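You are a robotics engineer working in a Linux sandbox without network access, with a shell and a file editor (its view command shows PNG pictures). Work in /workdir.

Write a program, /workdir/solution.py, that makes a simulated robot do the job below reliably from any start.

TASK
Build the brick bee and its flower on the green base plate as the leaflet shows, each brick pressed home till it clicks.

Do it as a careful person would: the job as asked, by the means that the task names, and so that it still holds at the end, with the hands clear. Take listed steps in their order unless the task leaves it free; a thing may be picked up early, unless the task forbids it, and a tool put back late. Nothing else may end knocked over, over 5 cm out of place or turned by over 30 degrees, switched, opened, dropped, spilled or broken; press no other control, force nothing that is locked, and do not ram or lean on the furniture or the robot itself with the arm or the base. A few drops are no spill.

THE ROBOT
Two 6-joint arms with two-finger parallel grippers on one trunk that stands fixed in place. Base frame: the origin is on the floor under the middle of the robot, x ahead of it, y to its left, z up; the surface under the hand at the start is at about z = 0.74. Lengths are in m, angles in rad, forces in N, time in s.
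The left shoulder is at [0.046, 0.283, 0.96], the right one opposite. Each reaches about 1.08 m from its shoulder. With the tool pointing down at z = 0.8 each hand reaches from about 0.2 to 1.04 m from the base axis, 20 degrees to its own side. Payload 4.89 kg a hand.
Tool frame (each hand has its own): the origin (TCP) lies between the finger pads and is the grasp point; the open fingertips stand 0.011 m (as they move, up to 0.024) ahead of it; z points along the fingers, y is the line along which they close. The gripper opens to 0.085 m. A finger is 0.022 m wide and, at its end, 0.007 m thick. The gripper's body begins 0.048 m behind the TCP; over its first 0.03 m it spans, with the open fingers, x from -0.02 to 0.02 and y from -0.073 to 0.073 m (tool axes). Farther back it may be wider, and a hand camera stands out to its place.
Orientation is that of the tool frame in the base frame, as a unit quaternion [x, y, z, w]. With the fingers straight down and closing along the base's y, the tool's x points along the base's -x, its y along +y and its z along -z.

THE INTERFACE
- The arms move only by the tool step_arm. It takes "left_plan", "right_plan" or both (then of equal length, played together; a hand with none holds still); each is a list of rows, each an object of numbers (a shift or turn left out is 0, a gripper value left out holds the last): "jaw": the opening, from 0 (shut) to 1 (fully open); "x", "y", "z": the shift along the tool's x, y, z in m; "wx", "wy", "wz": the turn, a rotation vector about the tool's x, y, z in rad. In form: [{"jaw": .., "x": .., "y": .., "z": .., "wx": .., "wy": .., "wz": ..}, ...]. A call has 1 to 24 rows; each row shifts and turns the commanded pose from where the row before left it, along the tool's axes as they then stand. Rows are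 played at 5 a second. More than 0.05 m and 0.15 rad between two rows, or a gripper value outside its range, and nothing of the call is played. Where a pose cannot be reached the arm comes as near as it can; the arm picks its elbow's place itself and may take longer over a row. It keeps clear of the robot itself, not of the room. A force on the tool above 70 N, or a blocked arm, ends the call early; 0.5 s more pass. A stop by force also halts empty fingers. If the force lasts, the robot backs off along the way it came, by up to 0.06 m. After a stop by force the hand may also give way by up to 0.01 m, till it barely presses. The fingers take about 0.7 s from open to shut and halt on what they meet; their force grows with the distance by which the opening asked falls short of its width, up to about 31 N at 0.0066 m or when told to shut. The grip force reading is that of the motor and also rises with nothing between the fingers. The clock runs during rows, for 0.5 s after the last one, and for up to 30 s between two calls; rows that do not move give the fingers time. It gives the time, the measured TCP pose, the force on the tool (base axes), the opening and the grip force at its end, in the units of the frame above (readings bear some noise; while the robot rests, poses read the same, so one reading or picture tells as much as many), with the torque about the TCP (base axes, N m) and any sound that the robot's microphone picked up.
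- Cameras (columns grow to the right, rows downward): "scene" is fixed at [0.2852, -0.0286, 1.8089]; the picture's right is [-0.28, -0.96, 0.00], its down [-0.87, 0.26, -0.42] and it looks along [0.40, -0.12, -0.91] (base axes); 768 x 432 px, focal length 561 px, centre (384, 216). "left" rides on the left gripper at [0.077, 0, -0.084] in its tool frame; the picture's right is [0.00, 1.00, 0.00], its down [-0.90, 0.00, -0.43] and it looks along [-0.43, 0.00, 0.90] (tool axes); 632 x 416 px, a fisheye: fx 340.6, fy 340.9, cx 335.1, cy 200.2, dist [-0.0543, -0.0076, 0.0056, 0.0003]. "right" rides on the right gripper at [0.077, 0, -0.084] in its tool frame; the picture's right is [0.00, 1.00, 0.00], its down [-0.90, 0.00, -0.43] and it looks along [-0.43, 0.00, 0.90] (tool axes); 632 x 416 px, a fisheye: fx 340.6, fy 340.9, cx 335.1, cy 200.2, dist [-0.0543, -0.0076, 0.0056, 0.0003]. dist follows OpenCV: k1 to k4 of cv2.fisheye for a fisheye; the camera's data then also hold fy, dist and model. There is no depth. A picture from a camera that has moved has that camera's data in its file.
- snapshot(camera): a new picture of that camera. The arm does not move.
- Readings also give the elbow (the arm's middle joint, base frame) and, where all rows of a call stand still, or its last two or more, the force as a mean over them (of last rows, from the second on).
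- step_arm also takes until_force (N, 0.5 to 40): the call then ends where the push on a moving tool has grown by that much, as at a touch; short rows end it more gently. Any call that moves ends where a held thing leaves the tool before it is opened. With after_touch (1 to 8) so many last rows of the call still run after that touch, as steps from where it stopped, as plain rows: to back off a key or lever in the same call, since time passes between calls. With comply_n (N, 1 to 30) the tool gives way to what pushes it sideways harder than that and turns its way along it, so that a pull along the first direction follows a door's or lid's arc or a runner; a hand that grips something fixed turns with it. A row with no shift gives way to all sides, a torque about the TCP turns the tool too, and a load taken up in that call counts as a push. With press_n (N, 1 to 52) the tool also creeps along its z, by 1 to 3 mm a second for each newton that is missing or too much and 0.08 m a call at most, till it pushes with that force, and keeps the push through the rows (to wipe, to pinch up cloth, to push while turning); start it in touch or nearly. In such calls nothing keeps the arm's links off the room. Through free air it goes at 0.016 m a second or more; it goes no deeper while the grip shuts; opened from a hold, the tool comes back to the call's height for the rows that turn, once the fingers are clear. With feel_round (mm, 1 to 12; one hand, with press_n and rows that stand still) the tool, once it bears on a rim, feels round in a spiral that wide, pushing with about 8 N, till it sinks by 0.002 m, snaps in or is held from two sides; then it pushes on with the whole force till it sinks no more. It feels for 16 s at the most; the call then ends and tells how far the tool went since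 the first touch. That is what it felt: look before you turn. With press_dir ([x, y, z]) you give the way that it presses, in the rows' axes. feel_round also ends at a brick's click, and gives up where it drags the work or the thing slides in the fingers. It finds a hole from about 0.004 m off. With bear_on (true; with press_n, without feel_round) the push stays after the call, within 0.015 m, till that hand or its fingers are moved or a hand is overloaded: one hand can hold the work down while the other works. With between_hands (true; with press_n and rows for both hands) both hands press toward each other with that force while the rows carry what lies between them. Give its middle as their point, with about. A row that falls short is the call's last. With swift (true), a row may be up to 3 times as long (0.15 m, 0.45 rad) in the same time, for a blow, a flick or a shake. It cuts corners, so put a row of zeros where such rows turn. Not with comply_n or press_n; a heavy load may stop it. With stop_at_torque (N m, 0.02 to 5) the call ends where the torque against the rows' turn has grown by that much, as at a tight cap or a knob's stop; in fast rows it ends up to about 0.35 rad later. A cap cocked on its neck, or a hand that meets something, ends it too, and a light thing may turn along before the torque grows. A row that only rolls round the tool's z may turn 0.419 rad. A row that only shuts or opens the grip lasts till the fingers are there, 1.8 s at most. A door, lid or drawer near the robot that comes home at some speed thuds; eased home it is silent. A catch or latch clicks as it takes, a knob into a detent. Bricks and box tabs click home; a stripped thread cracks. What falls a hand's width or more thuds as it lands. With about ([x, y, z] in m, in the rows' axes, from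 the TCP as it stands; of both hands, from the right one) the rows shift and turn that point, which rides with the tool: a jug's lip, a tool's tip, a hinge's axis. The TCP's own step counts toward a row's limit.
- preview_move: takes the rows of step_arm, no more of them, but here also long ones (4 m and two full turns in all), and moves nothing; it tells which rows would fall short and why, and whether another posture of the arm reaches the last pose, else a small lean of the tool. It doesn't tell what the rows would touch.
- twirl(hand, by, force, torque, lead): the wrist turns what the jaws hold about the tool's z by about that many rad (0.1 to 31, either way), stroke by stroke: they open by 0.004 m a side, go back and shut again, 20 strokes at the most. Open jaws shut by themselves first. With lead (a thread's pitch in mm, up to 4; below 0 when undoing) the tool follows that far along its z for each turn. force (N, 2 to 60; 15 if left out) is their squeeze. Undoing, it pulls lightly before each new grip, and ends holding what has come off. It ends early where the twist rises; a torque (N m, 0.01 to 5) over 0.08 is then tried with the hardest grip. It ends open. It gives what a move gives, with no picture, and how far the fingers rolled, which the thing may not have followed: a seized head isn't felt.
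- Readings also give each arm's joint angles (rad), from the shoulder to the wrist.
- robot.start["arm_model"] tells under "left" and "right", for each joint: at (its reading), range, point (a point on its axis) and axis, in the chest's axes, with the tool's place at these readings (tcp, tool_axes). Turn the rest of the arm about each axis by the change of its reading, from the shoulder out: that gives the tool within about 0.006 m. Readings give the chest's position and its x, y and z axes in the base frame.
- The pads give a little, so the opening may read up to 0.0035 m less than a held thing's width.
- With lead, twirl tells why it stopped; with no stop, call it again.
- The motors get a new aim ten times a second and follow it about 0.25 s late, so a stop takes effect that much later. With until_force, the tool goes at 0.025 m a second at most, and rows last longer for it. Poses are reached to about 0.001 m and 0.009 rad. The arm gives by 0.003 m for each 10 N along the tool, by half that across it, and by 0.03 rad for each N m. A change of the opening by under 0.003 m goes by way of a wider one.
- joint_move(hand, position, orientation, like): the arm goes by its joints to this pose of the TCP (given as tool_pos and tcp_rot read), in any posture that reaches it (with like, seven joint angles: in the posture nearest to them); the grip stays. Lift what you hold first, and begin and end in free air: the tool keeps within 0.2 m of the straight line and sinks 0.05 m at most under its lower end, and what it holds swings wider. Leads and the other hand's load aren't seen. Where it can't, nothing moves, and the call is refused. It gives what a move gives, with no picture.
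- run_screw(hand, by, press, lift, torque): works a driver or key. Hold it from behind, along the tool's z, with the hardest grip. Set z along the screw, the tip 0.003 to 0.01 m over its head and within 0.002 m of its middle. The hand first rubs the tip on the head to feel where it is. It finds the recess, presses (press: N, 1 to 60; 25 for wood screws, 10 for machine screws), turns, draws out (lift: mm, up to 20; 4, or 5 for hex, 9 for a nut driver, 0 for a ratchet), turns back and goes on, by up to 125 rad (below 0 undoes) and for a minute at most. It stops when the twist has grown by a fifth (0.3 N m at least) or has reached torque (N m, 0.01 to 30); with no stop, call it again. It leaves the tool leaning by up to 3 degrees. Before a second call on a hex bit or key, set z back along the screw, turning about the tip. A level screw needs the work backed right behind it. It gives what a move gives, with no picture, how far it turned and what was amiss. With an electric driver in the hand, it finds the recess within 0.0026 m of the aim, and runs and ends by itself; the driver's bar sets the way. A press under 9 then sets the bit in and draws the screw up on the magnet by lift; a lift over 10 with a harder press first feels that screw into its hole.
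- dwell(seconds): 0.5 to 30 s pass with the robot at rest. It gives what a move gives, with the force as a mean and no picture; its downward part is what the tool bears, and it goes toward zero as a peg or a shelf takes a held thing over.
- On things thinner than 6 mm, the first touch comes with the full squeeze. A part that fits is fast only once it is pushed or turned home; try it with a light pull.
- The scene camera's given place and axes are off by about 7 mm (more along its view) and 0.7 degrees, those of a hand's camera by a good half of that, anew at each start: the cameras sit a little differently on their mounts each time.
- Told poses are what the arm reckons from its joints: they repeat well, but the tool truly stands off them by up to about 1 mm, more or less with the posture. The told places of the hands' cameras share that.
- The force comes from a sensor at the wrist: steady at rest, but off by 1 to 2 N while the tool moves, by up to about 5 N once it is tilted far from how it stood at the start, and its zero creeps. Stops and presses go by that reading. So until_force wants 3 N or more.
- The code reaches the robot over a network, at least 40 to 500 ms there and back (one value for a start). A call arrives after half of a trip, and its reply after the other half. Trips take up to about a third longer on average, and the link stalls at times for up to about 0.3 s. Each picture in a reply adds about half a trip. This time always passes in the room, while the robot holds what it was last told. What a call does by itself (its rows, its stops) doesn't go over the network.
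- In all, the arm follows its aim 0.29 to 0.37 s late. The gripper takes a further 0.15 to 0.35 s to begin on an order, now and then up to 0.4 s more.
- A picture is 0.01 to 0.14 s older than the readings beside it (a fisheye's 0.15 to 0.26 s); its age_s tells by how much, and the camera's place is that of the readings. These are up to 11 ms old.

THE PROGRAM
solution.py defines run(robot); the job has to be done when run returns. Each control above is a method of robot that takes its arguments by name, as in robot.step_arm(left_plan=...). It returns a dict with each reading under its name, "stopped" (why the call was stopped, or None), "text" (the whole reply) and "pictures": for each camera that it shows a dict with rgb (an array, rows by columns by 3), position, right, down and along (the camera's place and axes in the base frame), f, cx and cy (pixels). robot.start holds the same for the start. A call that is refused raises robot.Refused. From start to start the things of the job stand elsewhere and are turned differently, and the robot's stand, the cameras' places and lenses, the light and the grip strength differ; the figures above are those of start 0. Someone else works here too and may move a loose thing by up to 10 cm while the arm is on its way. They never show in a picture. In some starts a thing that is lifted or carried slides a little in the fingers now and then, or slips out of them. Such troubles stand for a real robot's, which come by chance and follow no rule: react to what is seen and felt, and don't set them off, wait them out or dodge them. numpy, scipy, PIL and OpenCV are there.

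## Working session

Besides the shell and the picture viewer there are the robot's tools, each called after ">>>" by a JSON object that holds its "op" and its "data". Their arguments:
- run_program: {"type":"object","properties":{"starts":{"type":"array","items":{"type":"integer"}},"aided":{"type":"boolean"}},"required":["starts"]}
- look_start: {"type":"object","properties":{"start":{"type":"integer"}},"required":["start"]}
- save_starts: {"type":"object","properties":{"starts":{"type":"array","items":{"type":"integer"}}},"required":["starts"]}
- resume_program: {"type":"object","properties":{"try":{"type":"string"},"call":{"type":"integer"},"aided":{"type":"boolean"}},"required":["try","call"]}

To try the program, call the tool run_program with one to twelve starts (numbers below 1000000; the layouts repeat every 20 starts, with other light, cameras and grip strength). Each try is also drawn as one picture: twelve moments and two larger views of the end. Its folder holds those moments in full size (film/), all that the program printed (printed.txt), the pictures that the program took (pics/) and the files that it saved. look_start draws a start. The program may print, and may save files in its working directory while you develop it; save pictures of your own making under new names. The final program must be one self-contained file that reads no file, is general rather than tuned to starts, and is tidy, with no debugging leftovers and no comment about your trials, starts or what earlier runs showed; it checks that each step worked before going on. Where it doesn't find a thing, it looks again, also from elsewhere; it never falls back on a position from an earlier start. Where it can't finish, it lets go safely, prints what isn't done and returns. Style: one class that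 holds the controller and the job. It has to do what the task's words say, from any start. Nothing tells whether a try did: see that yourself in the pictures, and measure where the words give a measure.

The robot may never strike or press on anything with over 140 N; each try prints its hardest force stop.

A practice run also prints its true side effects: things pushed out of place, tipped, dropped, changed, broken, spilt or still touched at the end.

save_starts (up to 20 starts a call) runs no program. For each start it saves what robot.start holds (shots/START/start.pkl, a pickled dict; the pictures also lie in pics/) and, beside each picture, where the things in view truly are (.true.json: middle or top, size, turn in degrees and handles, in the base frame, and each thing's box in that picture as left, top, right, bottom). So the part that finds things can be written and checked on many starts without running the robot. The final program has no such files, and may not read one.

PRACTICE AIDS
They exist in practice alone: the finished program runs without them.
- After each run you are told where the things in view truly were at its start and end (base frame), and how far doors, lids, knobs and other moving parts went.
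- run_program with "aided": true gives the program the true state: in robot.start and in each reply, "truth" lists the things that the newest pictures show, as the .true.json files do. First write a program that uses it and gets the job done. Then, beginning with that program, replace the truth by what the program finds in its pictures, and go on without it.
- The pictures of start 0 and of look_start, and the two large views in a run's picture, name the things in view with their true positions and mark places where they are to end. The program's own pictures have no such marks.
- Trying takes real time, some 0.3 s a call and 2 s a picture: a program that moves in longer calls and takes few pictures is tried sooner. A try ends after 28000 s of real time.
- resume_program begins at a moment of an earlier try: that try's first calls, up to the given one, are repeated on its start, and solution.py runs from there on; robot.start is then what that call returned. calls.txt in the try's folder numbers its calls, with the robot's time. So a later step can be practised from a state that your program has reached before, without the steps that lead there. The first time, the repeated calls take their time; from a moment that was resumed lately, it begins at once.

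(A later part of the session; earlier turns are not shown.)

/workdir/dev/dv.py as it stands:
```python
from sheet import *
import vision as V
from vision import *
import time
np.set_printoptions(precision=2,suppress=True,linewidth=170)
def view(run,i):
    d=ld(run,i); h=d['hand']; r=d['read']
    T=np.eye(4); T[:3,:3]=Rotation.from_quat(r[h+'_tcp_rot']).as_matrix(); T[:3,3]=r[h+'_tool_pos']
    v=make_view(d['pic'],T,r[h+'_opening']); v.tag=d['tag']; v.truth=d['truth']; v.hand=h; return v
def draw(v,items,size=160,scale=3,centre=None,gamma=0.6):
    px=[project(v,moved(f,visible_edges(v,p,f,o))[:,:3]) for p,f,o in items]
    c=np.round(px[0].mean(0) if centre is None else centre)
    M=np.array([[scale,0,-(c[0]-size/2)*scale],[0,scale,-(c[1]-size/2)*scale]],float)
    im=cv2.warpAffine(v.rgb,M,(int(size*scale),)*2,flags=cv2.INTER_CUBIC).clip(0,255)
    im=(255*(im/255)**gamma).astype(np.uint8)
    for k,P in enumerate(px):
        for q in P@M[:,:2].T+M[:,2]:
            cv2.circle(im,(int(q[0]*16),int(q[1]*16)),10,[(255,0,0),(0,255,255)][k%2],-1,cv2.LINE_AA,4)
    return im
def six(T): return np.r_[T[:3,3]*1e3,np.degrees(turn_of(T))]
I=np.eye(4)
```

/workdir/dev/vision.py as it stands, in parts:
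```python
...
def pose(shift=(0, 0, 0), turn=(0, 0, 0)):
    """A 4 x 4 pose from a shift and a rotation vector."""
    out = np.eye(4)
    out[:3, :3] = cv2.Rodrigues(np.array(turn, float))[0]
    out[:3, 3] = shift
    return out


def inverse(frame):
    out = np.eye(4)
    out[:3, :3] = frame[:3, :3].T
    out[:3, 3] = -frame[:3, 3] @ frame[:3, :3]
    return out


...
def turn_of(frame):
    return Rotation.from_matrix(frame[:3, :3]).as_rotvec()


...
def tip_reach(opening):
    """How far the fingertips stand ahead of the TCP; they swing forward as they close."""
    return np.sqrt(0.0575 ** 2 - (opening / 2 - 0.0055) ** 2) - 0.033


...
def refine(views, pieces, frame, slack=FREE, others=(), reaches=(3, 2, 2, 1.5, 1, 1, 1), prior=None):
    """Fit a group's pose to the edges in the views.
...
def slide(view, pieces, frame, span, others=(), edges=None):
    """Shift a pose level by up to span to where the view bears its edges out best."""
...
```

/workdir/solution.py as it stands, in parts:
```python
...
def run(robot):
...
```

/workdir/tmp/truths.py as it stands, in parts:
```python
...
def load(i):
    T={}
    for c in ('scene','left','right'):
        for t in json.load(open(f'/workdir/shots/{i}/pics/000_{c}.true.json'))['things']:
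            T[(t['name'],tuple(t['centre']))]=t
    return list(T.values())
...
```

>>> {"op": "run_program", "data": {"starts": [0,1,3,7,9,11,13,14,15,18], "aided": true}}

```text
start 0: the program ran to its end; ended at 110 s after 64 calls; force stops 0; side effects: none; picture: runs/009_start0/film.png
truly, at the start (base frame, m): green base plate middle [0.8, -0.114, 0.754], turned -103.0 degrees; black two-by-four brick middle [0.679, -0.195, 0.761], turned -12.0 degrees; black two-by-four brick middle [0.689, 0.133, 0.761], turned -24.0 degrees; light green round brick middle [0.886, -0.349, 0.761], turned 43.0 degrees; pink round brick middle [0.598, -0.129, 0.757], turned -54.0 degrees; black two-by-eight building plate middle [0.933, 0.245, 0.754], turned 169.0 degrees; yellow two-by-two brick middle [0.871, -0.246, 0.761], turned 145.0 degrees; black two-by-two brick middle [0.672, -0.422, 0.761], turned 168.0 degrees; yellow two-by-two brick middle [0.642, 0.017, 0.761], turned 15.0 degrees; brown two-by-two brick middle [0.622, -0.053, 0.761], turned 136.0 degrees; yellow two-by-two sloped brick middle [0.865, -0.455, 0.761], turned -96.0 degrees; black two-by-two brick middle [0.894, -0.106, 0.761], turned -7.0 degrees; yellow two-by-two brick middle [0.896, 0.154, 0.761], turned -78.0 degrees; brown two-by-two brick middle [0.782, 0.084, 0.761], turned 64.0 degrees; white two-by-six building plate middle [0.728, -0.331, 0.754], turned -95.0 degrees; white two-by-six building plate middle [0.718, 0.323, 0.752], turned 108.0 degrees
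truly, at the end (base frame, m): green base plate middle [0.8, -0.114, 0.754], turned -103.0 degrees; black two-by-four brick middle [0.679, -0.195, 0.761], turned -12.0 degrees; black two-by-four brick middle [0.689, 0.133, 0.761], turned -24.0 degrees; light green round brick middle [0.886, -0.349, 0.761], turned 43.0 degrees; pink round brick middle [0.598, -0.129, 0.757], turned -54.0 degrees; black two-by-eight building plate middle [0.933, 0.245, 0.754], turned 169.0 degrees; yellow two-by-two brick middle [0.871, -0.246, 0.761], turned 145.0 degrees; black two-by-two brick middle [0.672, -0.422, 0.761], turned 168.0 degrees; yellow two-by-two brick middle [0.642, 0.017, 0.761], turned 15.0 degrees; brown two-by-two brick middle [0.622, -0.053, 0.761], turned 136.0 degrees; yellow two-by-two sloped brick middle [0.865, -0.455, 0.761], turned -96.0 degrees; black two-by-two brick middle [0.894, -0.106, 0.761], turned -7.0 degrees; yellow two-by-two brick middle [0.896, 0.154, 0.761], turned -78.0 degrees; brown two-by-two brick middle [0.785, 0.073, 0.761], turned 71.0 degrees; white two-by-six building plate middle [0.728, -0.331, 0.754], turned -95.0 degrees; white two-by-six building plate middle [0.718, 0.323, 0.752], turned 108.0 degrees

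start 1: the program ran to its end; ended at 115 s after 64 calls; force stops 0; side effects: none; picture: runs/009_start1/film.png
truly, at the start (base frame, m): green base plate middle [0.851, 0.139, 0.754], turned -16.0 degrees; black two-by-four brick middle [0.868, -0.284, 0.761], turned 116.0 degrees; black two-by-four brick middle [0.683, 0.206, 0.761], turned -135.0 degrees; light green round brick middle [0.588, -0.267, 0.752], turned -164.0 degrees; pink round brick middle [0.89, -0.056, 0.761], turned -91.0 degrees; black two-by-eight building plate middle [0.805, 0.348, 0.754], turned -17.0 degrees; yellow two-by-two brick middle [0.784, -0.242, 0.761], turned 32.0 degrees; black two-by-two brick middle [0.697, -0.346, 0.761], turned -172.0 degrees; yellow two-by-two brick middle [0.593, 0.134, 0.757], turned -140.0 degrees; brown two-by-two brick middle [0.679, 0.031, 0.761], turned -71.0 degrees; yellow two-by-two sloped brick middle [0.667, -0.297, 0.761], turned 178.0 degrees; black two-by-two brick middle [0.795, 0.458, 0.761], turned 42.0 degrees; yellow two-by-two brick middle [0.724, 0.468, 0.758], turned -88.0 degrees; brown two-by-two brick middle [0.764, 0.249, 0.761], turned 133.0 degrees; white two-by-six building plate middle [0.65, -0.128, 0.754], turned -172.0 degrees; white two-by-six building plate middle [0.627, 0.454, 0.754], turned 179.0 degrees
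truly, at the end (base frame, m): green base plate middle [0.851, 0.139, 0.754], turned -16.0 degrees; black two-by-four brick middle [0.868, -0.284, 0.761], turned 116.0 degrees; black two-by-four brick middle [0.683, 0.206, 0.761], turned -135.0 degrees; light green round brick middle [0.588, -0.267, 0.752], turned -164.0 degrees; pink round brick middle [0.89, -0.056, 0.761], turned -91.0 degrees; black two-by-eight building plate middle [0.805, 0.348, 0.754], turned -17.0 degrees; yellow two-by-two brick middle [0.784, -0.242, 0.761], turned 32.0 degrees; black two-by-two brick middle [0.697, -0.346, 0.761], turned -172.0 degrees; yellow two-by-two brick middle [0.593, 0.134, 0.757], turned -140.0 degrees; brown two-by-two brick middle [0.679, 0.031, 0.761], turned -71.0 degrees; yellow two-by-two sloped brick middle [0.667, -0.297, 0.761], turned 178.0 degrees; black two-by-two brick middle [0.795, 0.458, 0.761], turned 42.0 degrees; yellow two-by-two brick middle [0.724, 0.468, 0.758], turned -88.0 degrees; brown two-by-two brick middle [0.764, 0.249, 0.761], turned 133.0 degrees; white two-by-six building plate middle [0.65, -0.128, 0.754], turned -172.0 degrees; white two-by-six building plate middle [0.627, 0.454, 0.754], turned 179.0 degrees

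start 3: the program ran to its end; ended at 111 s after 64 calls; force stops 0; side effects: none; picture: runs/009_start3/film.png
truly, at the start (base frame, m): green base plate middle [0.747, -0.08, 0.754], turned 173.0 degrees; black two-by-four brick middle [0.551, -0.089, 0.761], turned 154.0 degrees; black two-by-four brick middle [0.595, 0.391, 0.757], turned 70.0 degrees; light green round brick middle [0.641, -0.316, 0.761], turned -118.0 degrees; pink round brick middle [0.799, -0.177, 0.761], turned 145.0 degrees; black two-by-eight building plate middle [0.753, 0.277, 0.754], turned 97.0 degrees; yellow two-by-two brick middle [0.55, -0.415, 0.761], turned 15.0 degrees; black two-by-two brick middle [0.786, -0.246, 0.761], turned -53.0 degrees; yellow two-by-two brick middle [0.688, 0.284, 0.761], turned 131.0 degrees; brown two-by-two brick middle [0.487, -0.251, 0.757], turned -43.0 degrees; yellow two-by-two sloped brick middle [0.576, -0.168, 0.761], turned -13.0 degrees; black two-by-two brick middle [0.678, 0.08, 0.761], turned -5.0 degrees; yellow two-by-two brick middle [0.769, 0.041, 0.761], turned 108.0 degrees; brown two-by-two brick middle [0.732, 0.105, 0.761], turned -96.0 degrees; white two-by-six building plate middle [0.75, -0.442, 0.754], turned -149.0 degrees; white two-by-six building plate middle [0.644, 0.16, 0.754], turned -178.0 degrees
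truly, at the end (base frame, m): green base plate middle [0.747, -0.08, 0.754], turned 173.0 degrees; black two-by-four brick middle [0.551, -0.089, 0.761], turned 154.0 degrees; black two-by-four brick middle [0.595, 0.391, 0.757], turned 70.0 degrees; light green round brick middle [0.641, -0.316, 0.761], turned -118.0 degrees; pink round brick middle [0.799, -0.177, 0.761], turned 145.0 degrees; black two-by-eight building plate middle [0.753, 0.277, 0.754], turned 97.0 degrees; yellow two-by-two brick middle [0.55, -0.415, 0.761], turned 15.0 degrees; black two-by-two brick middle [0.786, -0.246, 0.761], turned -53.0 degrees; yellow two-by-two brick middle [0.688, 0.284, 0.761], turned 131.0 degrees; brown two-by-two brick middle [0.487, -0.251, 0.757], turned -43.0 degrees; yellow two-by-two sloped brick middle [0.576, -0.168, 0.761], turned -13.0 degrees; black two-by-two brick middle [0.678, 0.08, 0.761], turned -5.0 degrees; yellow two-by-two brick middle [0.769, 0.041, 0.761], turned 108.0 degrees; brown two-by-two brick middle [0.732, 0.105, 0.761], turned -96.0 degrees; white two-by-six building plate middle [0.75, -0.442, 0.754], turned -149.0 degrees; white two-by-six building plate middle [0.644, 0.16, 0.754], turned -178.0 degrees

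start 7: the program ran to its end; ended at 97 s after 64 calls; force stops 0; side effects: none; picture: runs/009_start7/film.png
truly, at the start (base frame, m): green base plate middle [0.733, 0.005, 0.754], turned 114.0 degrees; black two-by-four brick middle [0.568, -0.172, 0.761], turned -176.0 degrees; black two-by-four brick middle [0.616, 0.038, 0.761], turned 95.0 degrees; light green round brick middle [0.714, -0.542, 0.752], turned 136.0 degrees; pink round brick middle [0.587, -0.284, 0.761], turned 119.0 degrees; black two-by-eight building plate middle [0.89, 0.275, 0.753], turned -122.0 degrees; yellow two-by-two brick middle [0.851, -0.231, 0.761], turned 76.0 degrees; black two-by-two brick middle [0.646, -0.138, 0.761], turned -83.0 degrees; yellow two-by-two brick middle [0.619, 0.376, 0.756], turned -96.0 degrees; brown two-by-two brick middle [0.537, -0.342, 0.756], turned 71.0 degrees; yellow two-by-two sloped brick middle [0.645, -0.208, 0.761], turned -62.0 degrees; black two-by-two brick middle [0.674, 0.239, 0.761], turned 116.0 degrees; yellow two-by-two brick middle [0.849, 0.057, 0.761], turned 33.0 degrees; brown two-by-two brick middle [0.611, -0.032, 0.761], turned 17.0 degrees; white two-by-six building plate middle [0.628, -0.42, 0.754], turned 83.0 degrees; white two-by-six building plate middle [0.703, 0.312, 0.754], turned -11.0 degrees
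truly, at the end (base frame, m): green base plate middle [0.733, 0.005, 0.754], turned 114.0 degrees; black two-by-four brick middle [0.568, -0.172, 0.761], turned -176.0 degrees; black two-by-four brick middle [0.616, 0.038, 0.761], turned 95.0 degrees; light green round brick middle [0.714, -0.542, 0.752], turned 136.0 degrees; pink round brick middle [0.587, -0.284, 0.761], turned 119.0 degrees; black two-by-eight building plate middle [0.89, 0.275, 0.753], turned -122.0 degrees; yellow two-by-two brick middle [0.851, -0.231, 0.761], turned 76.0 degrees; black two-by-two brick middle [0.646, -0.138, 0.761], turned -83.0 degrees; yellow two-by-two brick middle [0.619, 0.376, 0.756], turned -96.0 degrees; brown two-by-two brick middle [0.537, -0.342, 0.756], turned 71.0 degrees; yellow two-by-two sloped brick middle [0.645, -0.208, 0.761], turned -62.0 degrees; black two-by-two brick middle [0.674, 0.239, 0.761], turned 116.0 degrees; yellow two-by-two brick middle [0.849, 0.057, 0.761], turned 33.0 degrees; brown two-by-two brick middle [0.611, -0.032, 0.761], turned 17.0 degrees; white two-by-six building plate middle [0.628, -0.42, 0.754], turned 83.0 degrees; white two-by-six building plate middle [0.703, 0.312, 0.754], turned -11.0 degrees

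start 9: the program ran to its end; ended at 98 s after 64 calls; force stops 0; side effects: none; picture: runs/009_start9/film.png
truly, at the start (base frame, m): green base plate middle [0.651, -0.095, 0.754], turned 34.0 degrees; black two-by-four brick middle [0.638, -0.469, 0.761], turned 68.0 degrees; black two-by-four brick middle [0.506, 0.315, 0.761], turned 81.0 degrees; light green round brick middle [0.454, -0.03, 0.761], turned -78.0 degrees; pink round brick middle [0.374, -0.211, 0.752], turned -116.0 degrees; black two-by-eight building plate middle [0.704, 0.073, 0.754], turned 82.0 degrees; yellow two-by-two brick middle [0.458, -0.093, 0.761], turned -106.0 degrees; black two-by-two brick middle [0.513, -0.284, 0.761], turned -106.0 degrees; yellow two-by-two brick middle [0.387, -0.044, 0.752], turned 153.0 degrees; brown two-by-two brick middle [0.41, -0.276, 0.761], turned -8.0 degrees; yellow two-by-two sloped brick middle [0.417, -0.145, 0.761], turned -2.0 degrees; black two-by-two brick middle [0.392, 0.145, 0.757], turned 129.0 degrees; yellow two-by-two brick middle [0.595, 0.058, 0.761], turned 27.0 degrees; brown two-by-two brick middle [0.469, -0.146, 0.761], turned 77.0 degrees; white two-by-six building plate middle [0.66, -0.265, 0.754], turned -106.0 degrees; white two-by-six building plate middle [0.454, 0.414, 0.745], turned -23.0 degrees
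truly, at the end (base frame, m): green base plate middle [0.651, -0.095, 0.754], turned 34.0 degrees; black two-by-four brick middle [0.638, -0.469, 0.761], turned 68.0 degrees; black two-by-four brick middle [0.506, 0.315, 0.761], turned 81.0 degrees; light green round brick middle [0.454, -0.03, 0.761], turned -78.0 degrees; pink round brick middle [0.374, -0.211, 0.752], turned -116.0 degrees; black two-by-eight building plate middle [0.704, 0.073, 0.754], turned 82.0 degrees; yellow two-by-two brick middle [0.458, -0.093, 0.761], turned -106.0 degrees; black two-by-two brick middle [0.513, -0.284, 0.761], turned -106.0 degrees; yellow two-by-two brick middle [0.387, -0.044, 0.752], turned 153.0 degrees; brown two-by-two brick middle [0.41, -0.276, 0.761], turned -8.0 degrees; yellow two-by-two sloped brick middle [0.417, -0.145, 0.761], turned -2.0 degrees; black two-by-two brick middle [0.392, 0.145, 0.757], turned 129.0 degrees; yellow two-by-two brick middle [0.595, 0.058, 0.761], turned 27.0 degrees; brown two-by-two brick middle [0.469, -0.146, 0.761], turned 77.0 degrees; white two-by-six building plate middle [0.66, -0.265, 0.754], turned -106.0 degrees; white two-by-six building plate middle [0.454, 0.414, 0.745], turned -23.0 degrees

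start 11: the program ran to its end; ended at 121 s after 64 calls; force stops 0; side effects: none; picture: runs/009_start11/film.png
truly, at the start (base frame, m): green base plate middle [0.758, -0.049, 0.754], turned -51.0 degrees; black two-by-four brick middle [0.747, -0.276, 0.761], turned 73.0 degrees; black two-by-four brick middle [0.614, -0.013, 0.761], turned 136.0 degrees; light green round brick middle [0.611, -0.316, 0.761], turned -104.0 degrees; pink round brick middle [0.775, -0.372, 0.761], turned 27.0 degrees; black two-by-eight building plate middle [0.794, 0.299, 0.754], turned 107.0 degrees; yellow two-by-two brick middle [0.54, -0.266, 0.756], turned -109.0 degrees; black two-by-two brick middle [0.729, -0.445, 0.761], turned 139.0 degrees; yellow two-by-two brick middle [0.54, 0.028, 0.756], turned -50.0 degrees; brown two-by-two brick middle [0.543, -0.405, 0.757], turned 38.0 degrees; yellow two-by-two sloped brick middle [0.661, -0.488, 0.759], turned 53.0 degrees; black two-by-two brick middle [0.543, 0.244, 0.757], turned 108.0 degrees; yellow two-by-two brick middle [0.617, -0.123, 0.761], turned 139.0 degrees; brown two-by-two brick middle [0.617, 0.357, 0.761], turned -32.0 degrees; white two-by-six building plate middle [0.828, -0.206, 0.754], turned -81.0 degrees; white two-by-six building plate middle [0.665, 0.105, 0.754], turned -81.0 degrees
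truly, at the end (base frame, m): green base plate middle [0.758, -0.049, 0.754], turned -51.0 degrees; black two-by-four brick middle [0.746, -0.276, 0.761], turned 73.0 degrees; black two-by-four brick middle [0.614, -0.013, 0.761], turned 136.0 degrees; light green round brick middle [0.611, -0.316, 0.761], turned -104.0 degrees; pink round brick middle [0.775, -0.372, 0.761], turned 27.0 degrees; black two-by-eight building plate middle [0.794, 0.299, 0.754], turned 107.0 degrees; yellow two-by-two brick middle [0.54, -0.266, 0.756], turned -109.0 degrees; black two-by-two brick middle [0.729, -0.445, 0.761], turned 139.0 degrees; yellow two-by-two brick middle [0.54, 0.028, 0.756], turned -50.0 degrees; brown two-by-two brick middle [0.543, -0.405, 0.757], turned 38.0 degrees; yellow two-by-two sloped brick middle [0.661, -0.488, 0.759], turned 53.0 degrees; black two-by-two brick middle [0.542, 0.244, 0.757], turned 108.0 degrees; yellow two-by-two brick middle [0.617, -0.123, 0.761], turned 139.0 degrees; brown two-by-two brick middle [0.617, 0.357, 0.761], turned -32.0 degrees; white two-by-six building plate middle [0.828, -0.206, 0.754], turned -81.0 degrees; white two-by-six building plate middle [0.665, 0.105, 0.754], turned -81.0 degrees

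start 13: the program ran to its end; ended at 96 s after 64 calls; force stops 0; side effects: none; picture: runs/009_start13/film.png
truly, at the start (base frame, m): green base plate middle [0.785, 0.118, 0.754], turned -95.0 degrees; black two-by-four brick middle [0.694, -0.169, 0.761], turned 13.0 degrees; black two-by-four brick middle [0.879, 0.381, 0.761], turned 59.0 degrees; light green round brick middle [0.734, -0.034, 0.761], turned -174.0 degrees; pink round brick middle [0.678, -0.233, 0.761], turned -55.0 degrees; black two-by-eight building plate middle [0.663, 0.529, 0.745], turned -35.0 degrees; yellow two-by-two brick middle [0.91, -0.119, 0.761], turned -64.0 degrees; black two-by-two brick middle [0.827, -0.103, 0.761], turned 83.0 degrees; yellow two-by-two brick middle [0.651, 0.015, 0.761], turned -138.0 degrees; brown two-by-two brick middle [0.877, -0.04, 0.761], turned -161.0 degrees; yellow two-by-two sloped brick middle [0.844, -0.181, 0.761], turned 80.0 degrees; black two-by-two brick middle [0.873, 0.204, 0.761], turned -114.0 degrees; yellow two-by-two brick middle [0.919, 0.128, 0.761], turned -90.0 degrees; brown two-by-two brick middle [0.66, -0.065, 0.761], turned 75.0 degrees; white two-by-six building plate middle [0.671, -0.344, 0.754], turned -144.0 degrees; white two-by-six building plate middle [0.678, 0.389, 0.754], turned -13.0 degrees
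truly, at the end (base frame, m): green base plate middle [0.785, 0.118, 0.754], turned -95.0 degrees; black two-by-four brick middle [0.694, -0.169, 0.761], turned 13.0 degrees; black two-by-four brick middle [0.879, 0.381, 0.761], turned 59.0 degrees; light green round brick middle [0.734, -0.034, 0.761], turned -174.0 degrees; pink round brick middle [0.678, -0.233, 0.761], turned -55.0 degrees; black two-by-eight building plate middle [0.663, 0.529, 0.745], turned -35.0 degrees; yellow two-by-two brick middle [0.91, -0.119, 0.761], turned -64.0 degrees; black two-by-two brick middle [0.827, -0.103, 0.761], turned 83.0 degrees; yellow two-by-two brick middle [0.651, 0.015, 0.761], turned -138.0 degrees; brown two-by-two brick middle [0.877, -0.04, 0.761], turned -161.0 degrees; yellow two-by-two sloped brick middle [0.844, -0.181, 0.761], turned 80.0 degrees; black two-by-two brick middle [0.873, 0.204, 0.761], turned -114.0 degrees; yellow two-by-two brick middle [0.919, 0.128, 0.761], turned -90.0 degrees; brown two-by-two brick middle [0.66, -0.065, 0.761], turned 75.0 degrees; white two-by-six building plate middle [0.671, -0.344, 0.754], turned -144.0 degrees; white two-by-six building plate middle [0.678, 0.389, 0.754], turned -13.0 degrees

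start 14: the program ran to its end; ended at 105 s after 64 calls; force stops 0; side effects: none; picture: runs/009_start14/film.png
truly, at the start (base frame, m): green base plate middle [0.707, -0.114, 0.754], turned 117.0 degrees; black two-by-four brick middle [0.57, -0.303, 0.761], turned -160.0 degrees; black two-by-four brick middle [0.771, 0.03, 0.761], turned -95.0 degrees; light green round brick middle [0.676, -0.513, 0.761], turned 97.0 degrees; pink round brick middle [0.444, -0.398, 0.757], turned 99.0 degrees; black two-by-eight building plate middle [0.585, 0.333, 0.752], turned 80.0 degrees; yellow two-by-two brick middle [0.444, -0.056, 0.757], turned -79.0 degrees; black two-by-two brick middle [0.433, -0.274, 0.756], turned -127.0 degrees; yellow two-by-two brick middle [0.564, 0.001, 0.761], turned 167.0 degrees; brown two-by-two brick middle [0.59, -0.467, 0.761], turned 174.0 degrees; yellow two-by-two sloped brick middle [0.715, -0.416, 0.761], turned 163.0 degrees; black two-by-two brick middle [0.72, 0.287, 0.761], turned -76.0 degrees; yellow two-by-two brick middle [0.548, 0.087, 0.761], turned 13.0 degrees; brown two-by-two brick middle [0.457, -0.006, 0.761], turned 6.0 degrees; white two-by-six building plate middle [0.699, -0.319, 0.754], turned -167.0 degrees; white two-by-six building plate middle [0.598, 0.215, 0.754], turned -16.0 degrees
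truly, at the end (base frame, m): green base plate middle [0.707, -0.114, 0.754], turned 117.0 degrees; black two-by-four brick middle [0.57, -0.303, 0.761], turned -160.0 degrees; black two-by-four brick middle [0.771, 0.03, 0.761], turned -95.0 degrees; light green round brick middle [0.676, -0.513, 0.761], turned 97.0 degrees; pink round brick middle [0.444, -0.398, 0.757], turned 99.0 degrees; black two-by-eight building plate middle [0.585, 0.333, 0.752], turned 80.0 degrees; yellow two-by-two brick middle [0.444, -0.056, 0.757], turned -79.0 degrees; black two-by-two brick middle [0.433, -0.274, 0.756], turned -127.0 degrees; yellow two-by-two brick middle [0.564, 0.001, 0.761], turned 167.0 degrees; brown two-by-two brick middle [0.59, -0.467, 0.761], turned 174.0 degrees; yellow two-by-two sloped brick middle [0.715, -0.416, 0.761], turned 163.0 degrees; black two-by-two brick middle [0.72, 0.287, 0.761], turned -76.0 degrees; yellow two-by-two brick middle [0.548, 0.087, 0.761], turned 13.0 degrees; brown two-by-two brick middle [0.457, -0.006, 0.761], turned 6.0 degrees; white two-by-six building plate middle [0.699, -0.319, 0.754], turned -167.0 degrees; white two-by-six building plate middle [0.598, 0.215, 0.754], turned -16.0 degrees

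start 15: the program ran to its end; ended at 130 s after 64 calls; force stops 0; side effects: none; picture: runs/009_start15/film.png
truly, at the start (base frame, m): green base plate middle [0.796, -0.063, 0.754], turned -89.0 degrees; black two-by-four brick middle [0.672, -0.312, 0.761], turned 44.0 degrees; black two-by-four brick middle [0.762, 0.332, 0.761], turned 97.0 degrees; light green round brick middle [0.888, -0.167, 0.761], turned -135.0 degrees; pink round brick middle [0.662, -0.436, 0.761], turned -167.0 degrees; black two-by-eight building plate middle [0.945, 0.224, 0.752], turned -39.0 degrees; yellow two-by-two brick middle [0.851, -0.28, 0.761], turned -161.0 degrees; black two-by-two brick middle [0.742, -0.377, 0.761], turned -87.0 degrees; yellow two-by-two brick middle [0.715, 0.067, 0.761], turned 2.0 degrees; brown two-by-two brick middle [0.632, -0.07, 0.761], turned 141.0 degrees; yellow two-by-two sloped brick middle [0.71, -0.492, 0.757], turned -100.0 degrees; black two-by-two brick middle [0.717, 0.427, 0.752], turned 89.0 degrees; yellow two-by-two brick middle [0.612, 0.255, 0.761], turned 6.0 degrees; brown two-by-two brick middle [0.784, 0.062, 0.761], turned 6.0 degrees; white two-by-six building plate middle [0.847, -0.362, 0.754], turned 65.0 degrees; white two-by-six building plate middle [0.619, 0.015, 0.754], turned -73.0 degrees
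truly, at the end (base frame, m): green base plate middle [0.796, -0.063, 0.754], turned -89.0 degrees; black two-by-four brick middle [0.672, -0.312, 0.761], turned 44.0 degrees; black two-by-four brick middle [0.762, 0.332, 0.761], turned 97.0 degrees; light green round brick middle [0.888, -0.167, 0.761], turned -135.0 degrees; pink round brick middle [0.662, -0.436, 0.761], turned -167.0 degrees; black two-by-eight building plate middle [0.945, 0.224, 0.752], turned -39.0 degrees; yellow two-by-two brick middle [0.851, -0.28, 0.761], turned -161.0 degrees; black two-by-two brick middle [0.742, -0.377, 0.761], turned -87.0 degrees; yellow two-by-two brick middle [0.715, 0.067, 0.761], turned 2.0 degrees; brown two-by-two brick middle [0.632, -0.07, 0.761], turned 141.0 degrees; yellow two-by-two sloped brick middle [0.71, -0.492, 0.757], turned -100.0 degrees; black two-by-two brick middle [0.717, 0.427, 0.752], turned 89.0 degrees; yellow two-by-two brick middle [0.612, 0.255, 0.761], turned 6.0 degrees; brown two-by-two brick middle [0.784, 0.062, 0.761], turned 6.0 degrees; white two-by-six building plate middle [0.847, -0.362, 0.754], turned 65.0 degrees; white two-by-six building plate middle [0.619, 0.015, 0.754], turned -73.0 degrees

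start 18: the program ran to its end; ended at 94 s after 64 calls; force stops 0; side effects: none; picture: runs/009_start18/film.png
truly, at the start (base frame, m): green base plate middle [0.629, -0.11, 0.754], turned -89.0 degrees; black two-by-four brick middle [0.5, -0.107, 0.761], turned -71.0 degrees; black two-by-four brick middle [0.745, 0.189, 0.761], turned 156.0 degrees; light green round brick middle [0.52, -0.219, 0.761], turned 118.0 degrees; pink round brick middle [0.444, -0.229, 0.756], turned 28.0 degrees; black two-by-eight building plate middle [0.531, 0.339, 0.751], turned 136.0 degrees; yellow two-by-two brick middle [0.687, -0.446, 0.761], turned -174.0 degrees; black two-by-two brick middle [0.604, -0.361, 0.761], turned 50.0 degrees; yellow two-by-two brick middle [0.762, -0.048, 0.761], turned 62.0 degrees; brown two-by-two brick middle [0.747, -0.308, 0.761], turned -42.0 degrees; yellow two-by-two sloped brick middle [0.738, -0.21, 0.761], turned 124.0 degrees; black two-by-two brick middle [0.432, 0.157, 0.752], turned 86.0 degrees; yellow two-by-two brick middle [0.714, -0.117, 0.761], turned -121.0 degrees; brown two-by-two brick middle [0.64, 0.059, 0.761], turned -95.0 degrees; white two-by-six building plate middle [0.677, -0.368, 0.754], turned -93.0 degrees; white two-by-six building plate middle [0.569, 0.211, 0.754], turned -174.0 degrees
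truly, at the end (base frame, m): green base plate middle [0.629, -0.11, 0.754], turned -89.0 degrees; black two-by-four brick middle [0.5, -0.107, 0.761], turned -71.0 degrees; black two-by-four brick middle [0.745, 0.189, 0.761], turned 156.0 degrees; light green round brick middle [0.52, -0.219, 0.761], turned 118.0 degrees; pink round brick middle [0.444, -0.229, 0.756], turned 28.0 degrees; black two-by-eight building plate middle [0.531, 0.339, 0.751], turned 136.0 degrees; yellow two-by-two brick middle [0.687, -0.446, 0.761], turned -174.0 degrees; black two-by-two brick middle [0.604, -0.361, 0.761], turned 50.0 degrees; yellow two-by-two brick middle [0.762, -0.048, 0.761], turned 62.0 degrees; brown two-by-two brick middle [0.747, -0.308, 0.761], turned -42.0 degrees; yellow two-by-two sloped brick middle [0.738, -0.21, 0.761], turned 124.0 degrees; black two-by-two brick middle [0.432, 0.157, 0.752], turned 86.0 degrees; yellow two-by-two brick middle [0.714, -0.117, 0.761], turned -121.0 degrees; brown two-by-two brick middle [0.648, 0.041, 0.761], turned -55.0 degrees; white two-by-six building plate middle [0.677, -0.368, 0.754], turned -93.0 degrees; white two-by-six building plate middle [0.569, 0.211, 0.754], turned -174.0 degrees
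```

```bash
cd /workdir; ls runs
```

```text
002_start3
003_start9
004_start9
005_start9
006_start9
007_start9
008_start9
009_start0
009_start1
009_start11
009_start13
009_start14
009_start15
009_start18
009_start3
009_start7
009_start9
```

```bash
cd /workdir/dev; cat > sheet.py <<'E'
import cv2, numpy as np, pickle, sys, glob
def sheet(ims,fn,cols=3,gamma=1.0):
    ims=[np.asarray(i).clip(0,255).astype(np.uint8) for i in ims]
    while len(ims)%cols: ims.append(ims[0]*0)
    o=np.vstack([np.hstack(ims[k:k+cols]) for k in range(0,len(ims),cols)])
    if gamma!=1: o=(255*(o/255.)**gamma).astype(np.uint8)
    cv2.imwrite(fn,o[:,:,::-1] if o.ndim==3 else o)
def rundir(run):
    return glob.glob(f'/workdir/runs/{run:03d}_*')[0] if isinstance(run,int) else f'/workdir/runs/{run[0]:03d}_start{run[1]}'
def ld(run,i):
    return pickle.load(open(rundir(run)+f'/snap{i:03d}.pkl','rb'))
E
grep -h snap ../runs/009_start0/log.txt | tr '\n' ';'
sed -i 's/^STUD_R, BORE_R, STUD_H = .*/STUD_R, BORE_R, STUD_H = 0.0047, 0.0029, 0.0045/; s/^PLAY, LIP = .*/PLAY, LIP = 0.00015, 0.0034/' vision.py
cat > t2.py <<'E'
from dv import *
B=[('base plate',I)]
S=[0,1,3,7,9,11,13,14,15,18]
for s in S:
  for o in (6,19):
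    vs=[view((9,s),i) for i in range(o,o+7)]
    tr=[t for t in vs[0].truth if 'base' in t['name']][0]
    T=pose(tr['centre'][:2]+[0.749],Z*np.radians(tr['yaw']))
    fits=[max((refine([v],B,slide(v,B,T@pose(Z*dz),0.012)[1]) for dz in (-.004,0,.004)),key=lambda r:r.votes) for v in vs]
    F=[f.pose for f in fits]
    def res(x):
        M=pose(x[:3],x[3:6]);P=T@pose(x[6:9],x[9:])
        o=[]
        for v,f in zip(vs,F):
            E=inverse(P)@v.told@M@inverse(v.told)@f
            o.append(np.r_[E[:3,3],turn_of(E)*0.1])
        return np.ravel(o)*1e3
    r=least_squares(res,np.zeros(12))
    P=T@pose(r.x[6:9],r.x[9:])
    print(s,vs[0].hand[0],r.x[:6]*1e3,(P[:3,3]-T[:3,3])*1e3,r.x[9:]*1e3,'res %.2f %.2f'%(r.fun.std(),abs(r.fun).max()),'q %.2f'%min(f.quality for f in fits),'touch %.1f'%((vs[-1].tool[2,3]-tip_reach(vs[-1].opening)-0.749)*1e3),ld((9,s),o+6)['read'][vs[0].hand+'_contact_force'][2])
    np.save(f'../tmp/m{s}{vs[0].hand}.npy',pose(r.x[:3],r.x[3:6]))
sheet([cv2.resize(ld((9,s),i)['pic']['rgb'],None,fx=.8,fy=.8,interpolation=cv2.INTER_AREA) for s in (0,11,14,15) for i in (0,4,14)],'../tmp/a.png',3)
E
python3 t2.py
```

```text
snap 0 survey;snap 1 survey;snap 2 survey;snap 3 survey;snap 4 survey;snap 5 survey;snap 6 cal;snap 7 cal;snap 8 cal;snap 9 cal;snap 10 cal;snap 11 cal;snap 12 touch;snap 13 survey;snap 14 survey;snap 15 survey;snap 16 survey;snap 17 survey;snap 18 survey;snap 19 cal;snap 20 cal;snap 21 cal;snap 22 cal;snap 23 cal;snap 24 cal;snap 25 touch;snap 26 ;0 r [-3.05  6.89 -3.83 27.13 38.09  9.06] [2.13 1.54 8.8 ] [-19.46  57.06 -10.19] res 2.15 8.13 q 0.00 touch -0.1 1.6
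0 l [  7.53   5.08  -0.04  13.55 -13.63  -4.8 ] [-4.27  0.14  0.23] [ -8.53 -23.56  -8.29] res 1.36 3.59 q 0.00 touch 19.9 0.3
1 r [ -2.33  -3.28   5.56   7.03   7.5  -10.65] [ -0.7    0.09 -11.52] [ 9.65  1.51 18.9 ] res 1.35 3.44 q 0.00 touch 2.4 0.3
1 l [-0.49  0.27 -5.11  1.4  -1.25 16.95] [-4.04 -1.9   0.73] [  3.17  -5.77 -10.08] res 0.50 1.32 q 0.00 touch 10.4 0.3
3 r [ -2.37  -1.26  -2.14  -1.63  14.4  -37.45] [-5.83  0.29 -2.7 ] [-3.36 12.04 29.62] res 1.35 3.77 q 0.00 touch 0.2 0.3
3 l [-1.38  0.84  1.74  1.54  2.79 40.42] [-8.34 -0.7  -4.15] [-15.8    1.71 -29.85] res 1.09 2.55 q 0.00 touch 23.1 0.5
7 r [ -1.79  -2.05  -8.16  13.12  21.48 -15.04] [-4.1   6.04  3.81] [ -9.02 -35.63  24.75] res 2.36 7.19 q 0.00 touch -0.3 0.2
7 l [  3.83   6.44   0.29  30.09 -22.18 -12.12] [0.28 1.59 3.53] [30.7  25.26  1.3 ] res 1.99 6.05 q 0.00 touch -0.7 0.2
9 r [ -0.01  -3.32  -3.99   3.95   5.42 -25.6 ] [-7.84  5.04 -0.64] [  6.55 -10.26  16.49] res 1.41 3.33 q 0.00 touch 10.2 -0.4
9 l [ 1.63  0.17 -1.65  3.69 -4.9   8.61] [-1.01 -0.69 -1.13] [-3.63  4.83 -9.57] res 0.80 1.97 q 0.00 touch -0.4 0.5
11 r [ -3.31   0.47  -5.89  -0.16   4.16 -12.19] [-5.98  3.07  1.19] [18.78  7.73 26.82] res 1.61 7.68 q 0.00 touch 23.3 0.9
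11 l [ -0.64  -1.73  -5.62  10.56 -16.47 -13.73] [ 1.18 -3.83  5.46] [-12.16 -31.28  13.8 ] res 1.75 7.62 q 0.00 touch 24.9 1.7
13 r [-7.59  3.69 -2.53 36.12 36.93  6.69] [-0.87  2.35  4.69] [-21.57  61.47   2.28] res 2.39 9.82 q 0.00 touch 0.6 -0.5
13 l [-1.47 -2.17 -1.03  0.24  3.9  21.6 ] [-5.51 -3.03 -2.4 ] [ -0.08  11.34 -11.41] res 0.95 2.35 q 0.00 touch -0.4 1.4
14 r [ -4.82   1.06  -8.08   2.52  25.34 -10.47] [-4.94  2.37  3.4 ] [ -9.95 -23.02  23.16] res 2.08 6.25 q 0.00 touch 9.7 0.2
14 l [-2.49  3.92  3.2  23.97  0.19 18.51] [-4.64 -0.12 -0.16] [ 21.76  -0.79 -22.12] res 2.27 7.61 q 0.00 touch 0.0 0.1
15 r [-3.8   5.17 -2.56 16.57 26.12 -2.15] [-2.92  0.97  3.43] [-8.55 32.23 16.64] res 1.42 6.24 q 0.00 touch -0.2 0.3
15 l [  6.58   0.64  -5.28  18.03 -14.72  -8.51] [-1.12 -1.81  2.07] [-10.79 -30.83   5.43] res 1.64 4.64 q 0.00 touch 0.2 3.3
18 r [ -1.04   3.74  -1.11  17.09  18.91 -10.5 ] [-3.08  0.48  1.9 ] [-13.36  29.08  21.72] res 1.35 5.83 q 0.00 touch -0.2 0.8
18 l [-4.51 -3.63 -1.56  2.55  8.1  29.7 ] [-5.2  -3.33 -3.97] [  0.46  11.59 -15.8 ] res 1.06 2.65 q 0.00 touch -0.1 0.5
```

View /workdir/tmp/a.png

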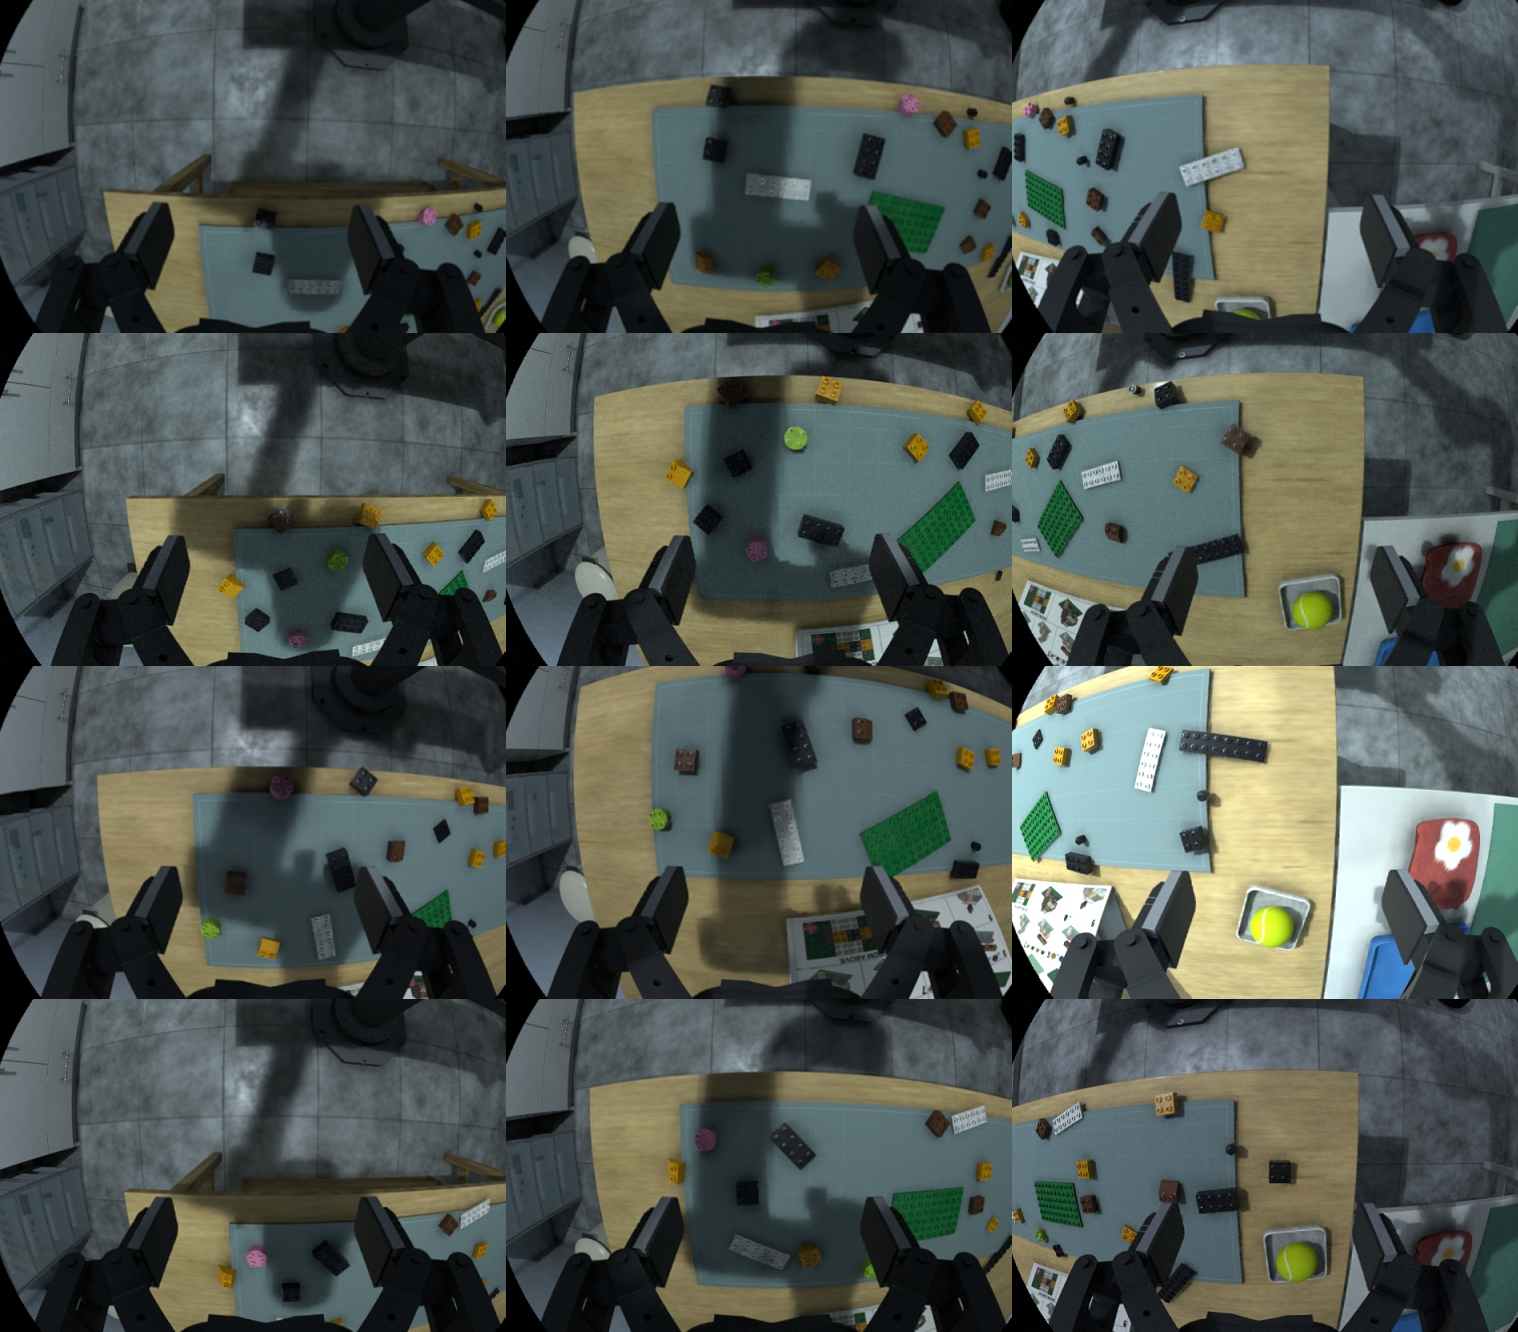

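```bash
cd /workdir/dev; for s in 0 9; do grep -B2 -A1 '^touch' ../runs/009_start$s/log.txt | sed -e 's/  */ /g' | cut -c1-210; done; python3 -c "
from sheet import *
sheet([cv2.resize(ld((9,s),i)['pic']['rgb'],None,fx=.6,fy=.6,interpolation=cv2.INTER_AREA) for s in (0,9) for i in (12,25)],'../tmp/a.png',4)
"
```

```text
snap 11 cal
move t 45.3 pos [ 0.788 -0.3143 0.7933] err mm [ -12. -200.3 -0.7] rot mrad [-0.7 -6. 2.5] F [0.3, 0.1, 0.1] M [0.01, 0.02, 0.01] open 0.0079 0.1 None {}
touch t 48.2 pos [ 0.7885 -0.3138 0.7734] err mm [ -11.5 -199.8 -20.6] rot mrad [-0.7 -6. 2.5] F [-0.1, 0.0, 1.9] M [0.01, 0.0, 0.01] open 0.0079 0.2 None {}
dwell t 49.4 pos [ 0.7885 -0.3138 0.7734] err mm [ -11.5 -199.8 -20.6] rot mrad [-0.7 -6. 2.5] F [0.2, 0.3, 1.6] M [0.0, 0.04, 0.0] open 0.0079 0.0 None {}
--
snap 24 cal
move t 98.7 pos [0.7886 0.0859 0.7937] err mm [-11.4 199.9 -0.3] rot mrad [ -7.3 -11.2 4.5] F [0.4, -0.6, 1.4] M [-0.02, -0.04, 0.03] open 0.0253 30.7 None {}
touch t 100.0 pos [0.7891 0.0858 0.793 ] err mm [-10.9 199.8 -1. ] rot mrad [ -5.3 -11.5 4.5] F [0.3, -0.6, 0.7] M [0.05, 0.01, 0.0] open 0.0253 31.0 stopped in row 3 (left hand): the force on the tool changed 
dwell t 101.3 pos [0.7891 0.0858 0.793 ] err mm [-10.9 199.8 -1. ] rot mrad [-5.1 -9.5 4.5] F [0.0, -0.1, 0.3] M [0.03, 0.01, 0.01] open 0.0253 30.8 None {}
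snap 11 cal
move t 40.7 pos [ 0.6392 -0.2951 0.7917] err mm [ -11.8 -200.1 -2.3] rot mrad [-1.5 -8.8 -0.5] F [0.3, 0.0, -0.6] M [0.02, 0.05, -0.01] open 0.0077 0.1 None {}
touch t 42.7 pos [ 0.6393 -0.2953 0.7837] err mm [ -11.7 -200.3 -10.3] rot mrad [-1.5 -8.8 -0.5] F [0.4, -0.2, 0.3] M [0.05, 0.04, -0.01] open 0.0077 0.1 stopped in row 7 (right hand): the force on the tool cha
dwell t 43.8 pos [ 0.6393 -0.2953 0.7837] err mm [ -11.7 -200.3 -10.3] rot mrad [-1.5 -8.8 -0.5] F [0.2, -0.4, -0.4] M [0.07, 0.03, 0.0] open 0.0077 0.1 None {}
--
snap 24 cal
move t 87.5 pos [0.6395 0.1043 0.7916] err mm [-11.5 199.3 -2.4] rot mrad [ 2.3 -7.6 -1.1] F [1.1, -0.1, -0.1] M [0.02, 0.18, 0.01] open 0.0092 0.1 None {}
touch t 90.3 pos [0.6397 0.1045 0.7731] err mm [-11.3 199.5 -20.9] rot mrad [ 2.3 -7.6 -1.1] F [0.3, 0.1, 0.7] M [-0.04, 0.05, 0.03] open 0.0092 0.1 stopped in row 10 (left hand): the force on the tool changed 
dwell t 91.4 pos [0.6397 0.1045 0.7731] err mm [-11.3 199.5 -20.9] rot mrad [ 2.3 -7.6 -1.1] F [-0.3, 0.5, 0.5] M [-0.07, -0.04, 0.02] open 0.0092 0.0 None {}
```

View /workdir/tmp/a.png

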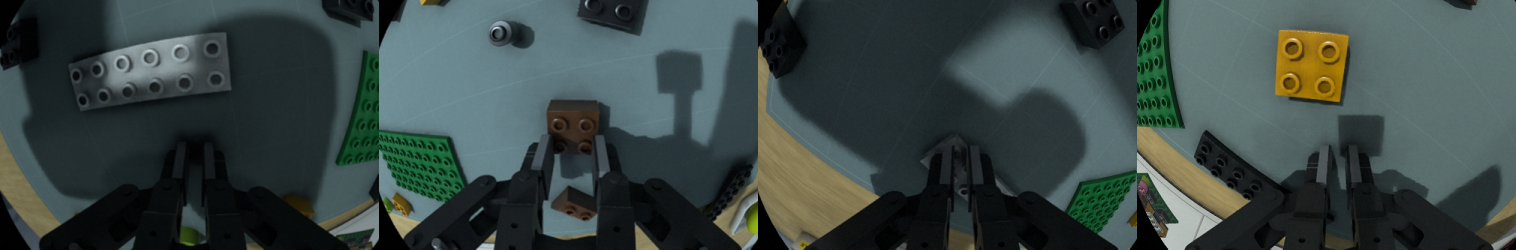

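```bash
cd /workdir/dev; grep -v snap ../runs/009_start9/log.txt | sed -e 's/  */ /g' -e 's/rot mrad.*open//' | head -9 | cut -c1-600; grep -h -o 'stopped in[^{]*' ../runs/009_*/log.txt | sed 's/row [0-9]*//' | sort | uniq -c;  grep -h -o "{'[^}]*}" ../runs/009_*/log.txt | grep -v 'changed by as much' | head -5
```

```text
move t 2.8 pos [0.4493 0.5 1.0494] err mm [-0.7 0. -0.6]  0.0851 0.0 None {}
move t 4.8 pos [ 0.48 -0.4198 1.0399] err mm [ 0. 0.2 -0.1]  0.0851 0.2 None {}
move t 7.3 pos [ 0.6798 -0.4203 1.0395] err mm [-0.2 -0.3 -0.5]  0.0851 0.0 None {}
move t 9.4 pos [ 0.8489 -0.4201 1.0384] err mm [-11.1 -0.1 -1.6]  0.0851 0.0 None {'right hand out of reach, approached as far as the arm can': 'row 5 (row 5: joint 3 at its end (1 is at the shoulder); short by 0.011 m and 0.0 rad)'}
move t 11.0 pos [ 0.8465 -0.3404 1.0383] err mm [ -13.5 -200.4 -1.7]  0.0851 0.1 None {'right hand out of reach, approached as far as the arm can': 'row 3 (row 3: joint 3 at its end (1 is at the shoulder); short by 0.04 m and 0.0 rad)'}
move t 13.5 pos [ 0.666 -0.34 1.0372] err mm [ -14. -200. -2.8]  0.0851 0.1 None {}
move t 16.1 pos [ 0.4668 -0.3405 1.0356] err mm [ -13.2 -200.5 -4.4]  0.0851 0.0 None {}
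move t 18.0 pos [ 0.6379 -0.2954 0.9968] err mm [ -13.1 -200.4 -3.2]  0.0851 0.1 None {}
move t 20.0 pos [ 0.6086 -0.2957 0.8926] err mm [ -11.9 -200.7 -3.15]  0.0851 0.0 None {}
      9 stopped in  (left hand)': "the force on the tool changed by as much as was asked; the commanded pose now lies on the row's line, as far along as the tool got"}
      9 stopped in  (left hand): the force on the tool changed by as much as was asked; the commanded pose now lies on the row's line, as far along as the tool got 
      9 stopped in  (right hand)': "the force on the tool changed by as much as was asked; the commanded pose now lies on the row's line, as far along as the tool got"}
      9 stopped in  (right hand): the force on the tool changed by as much as was asked; the commanded pose now lies on the row's line, as far along as the tool got 
{'right hand out of reach, approached as far as the arm can': 'row 5 (row 5: joint 3 at its end (1 is at the shoulder); short by 0.011 m and 0.0 rad)'}
{'right hand out of reach, approached as far as the arm can': 'row 3 (row 3: joint 3 at its end (1 is at the shoulder); short by 0.04 m and 0.0 rad)'}
{'left hand out of reach, approached as far as the arm can': 'row 5 (row 5: joint 3 at its end (1 is at the shoulder); short by 0.012 m and 0.0 rad)'}
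{'left hand out of reach, approached as far as the arm can': 'row 3 (row 3: joint 3 at its end (1 is at the shoulder); short by 0.04 m and 0.0 rad)'}
{'left hand out of reach, approached as far as the arm can': 'row 6 (row 6: joint 3 at its end (1 is at the shoulder); short by 0.006 m and 0.0 rad)'}
```

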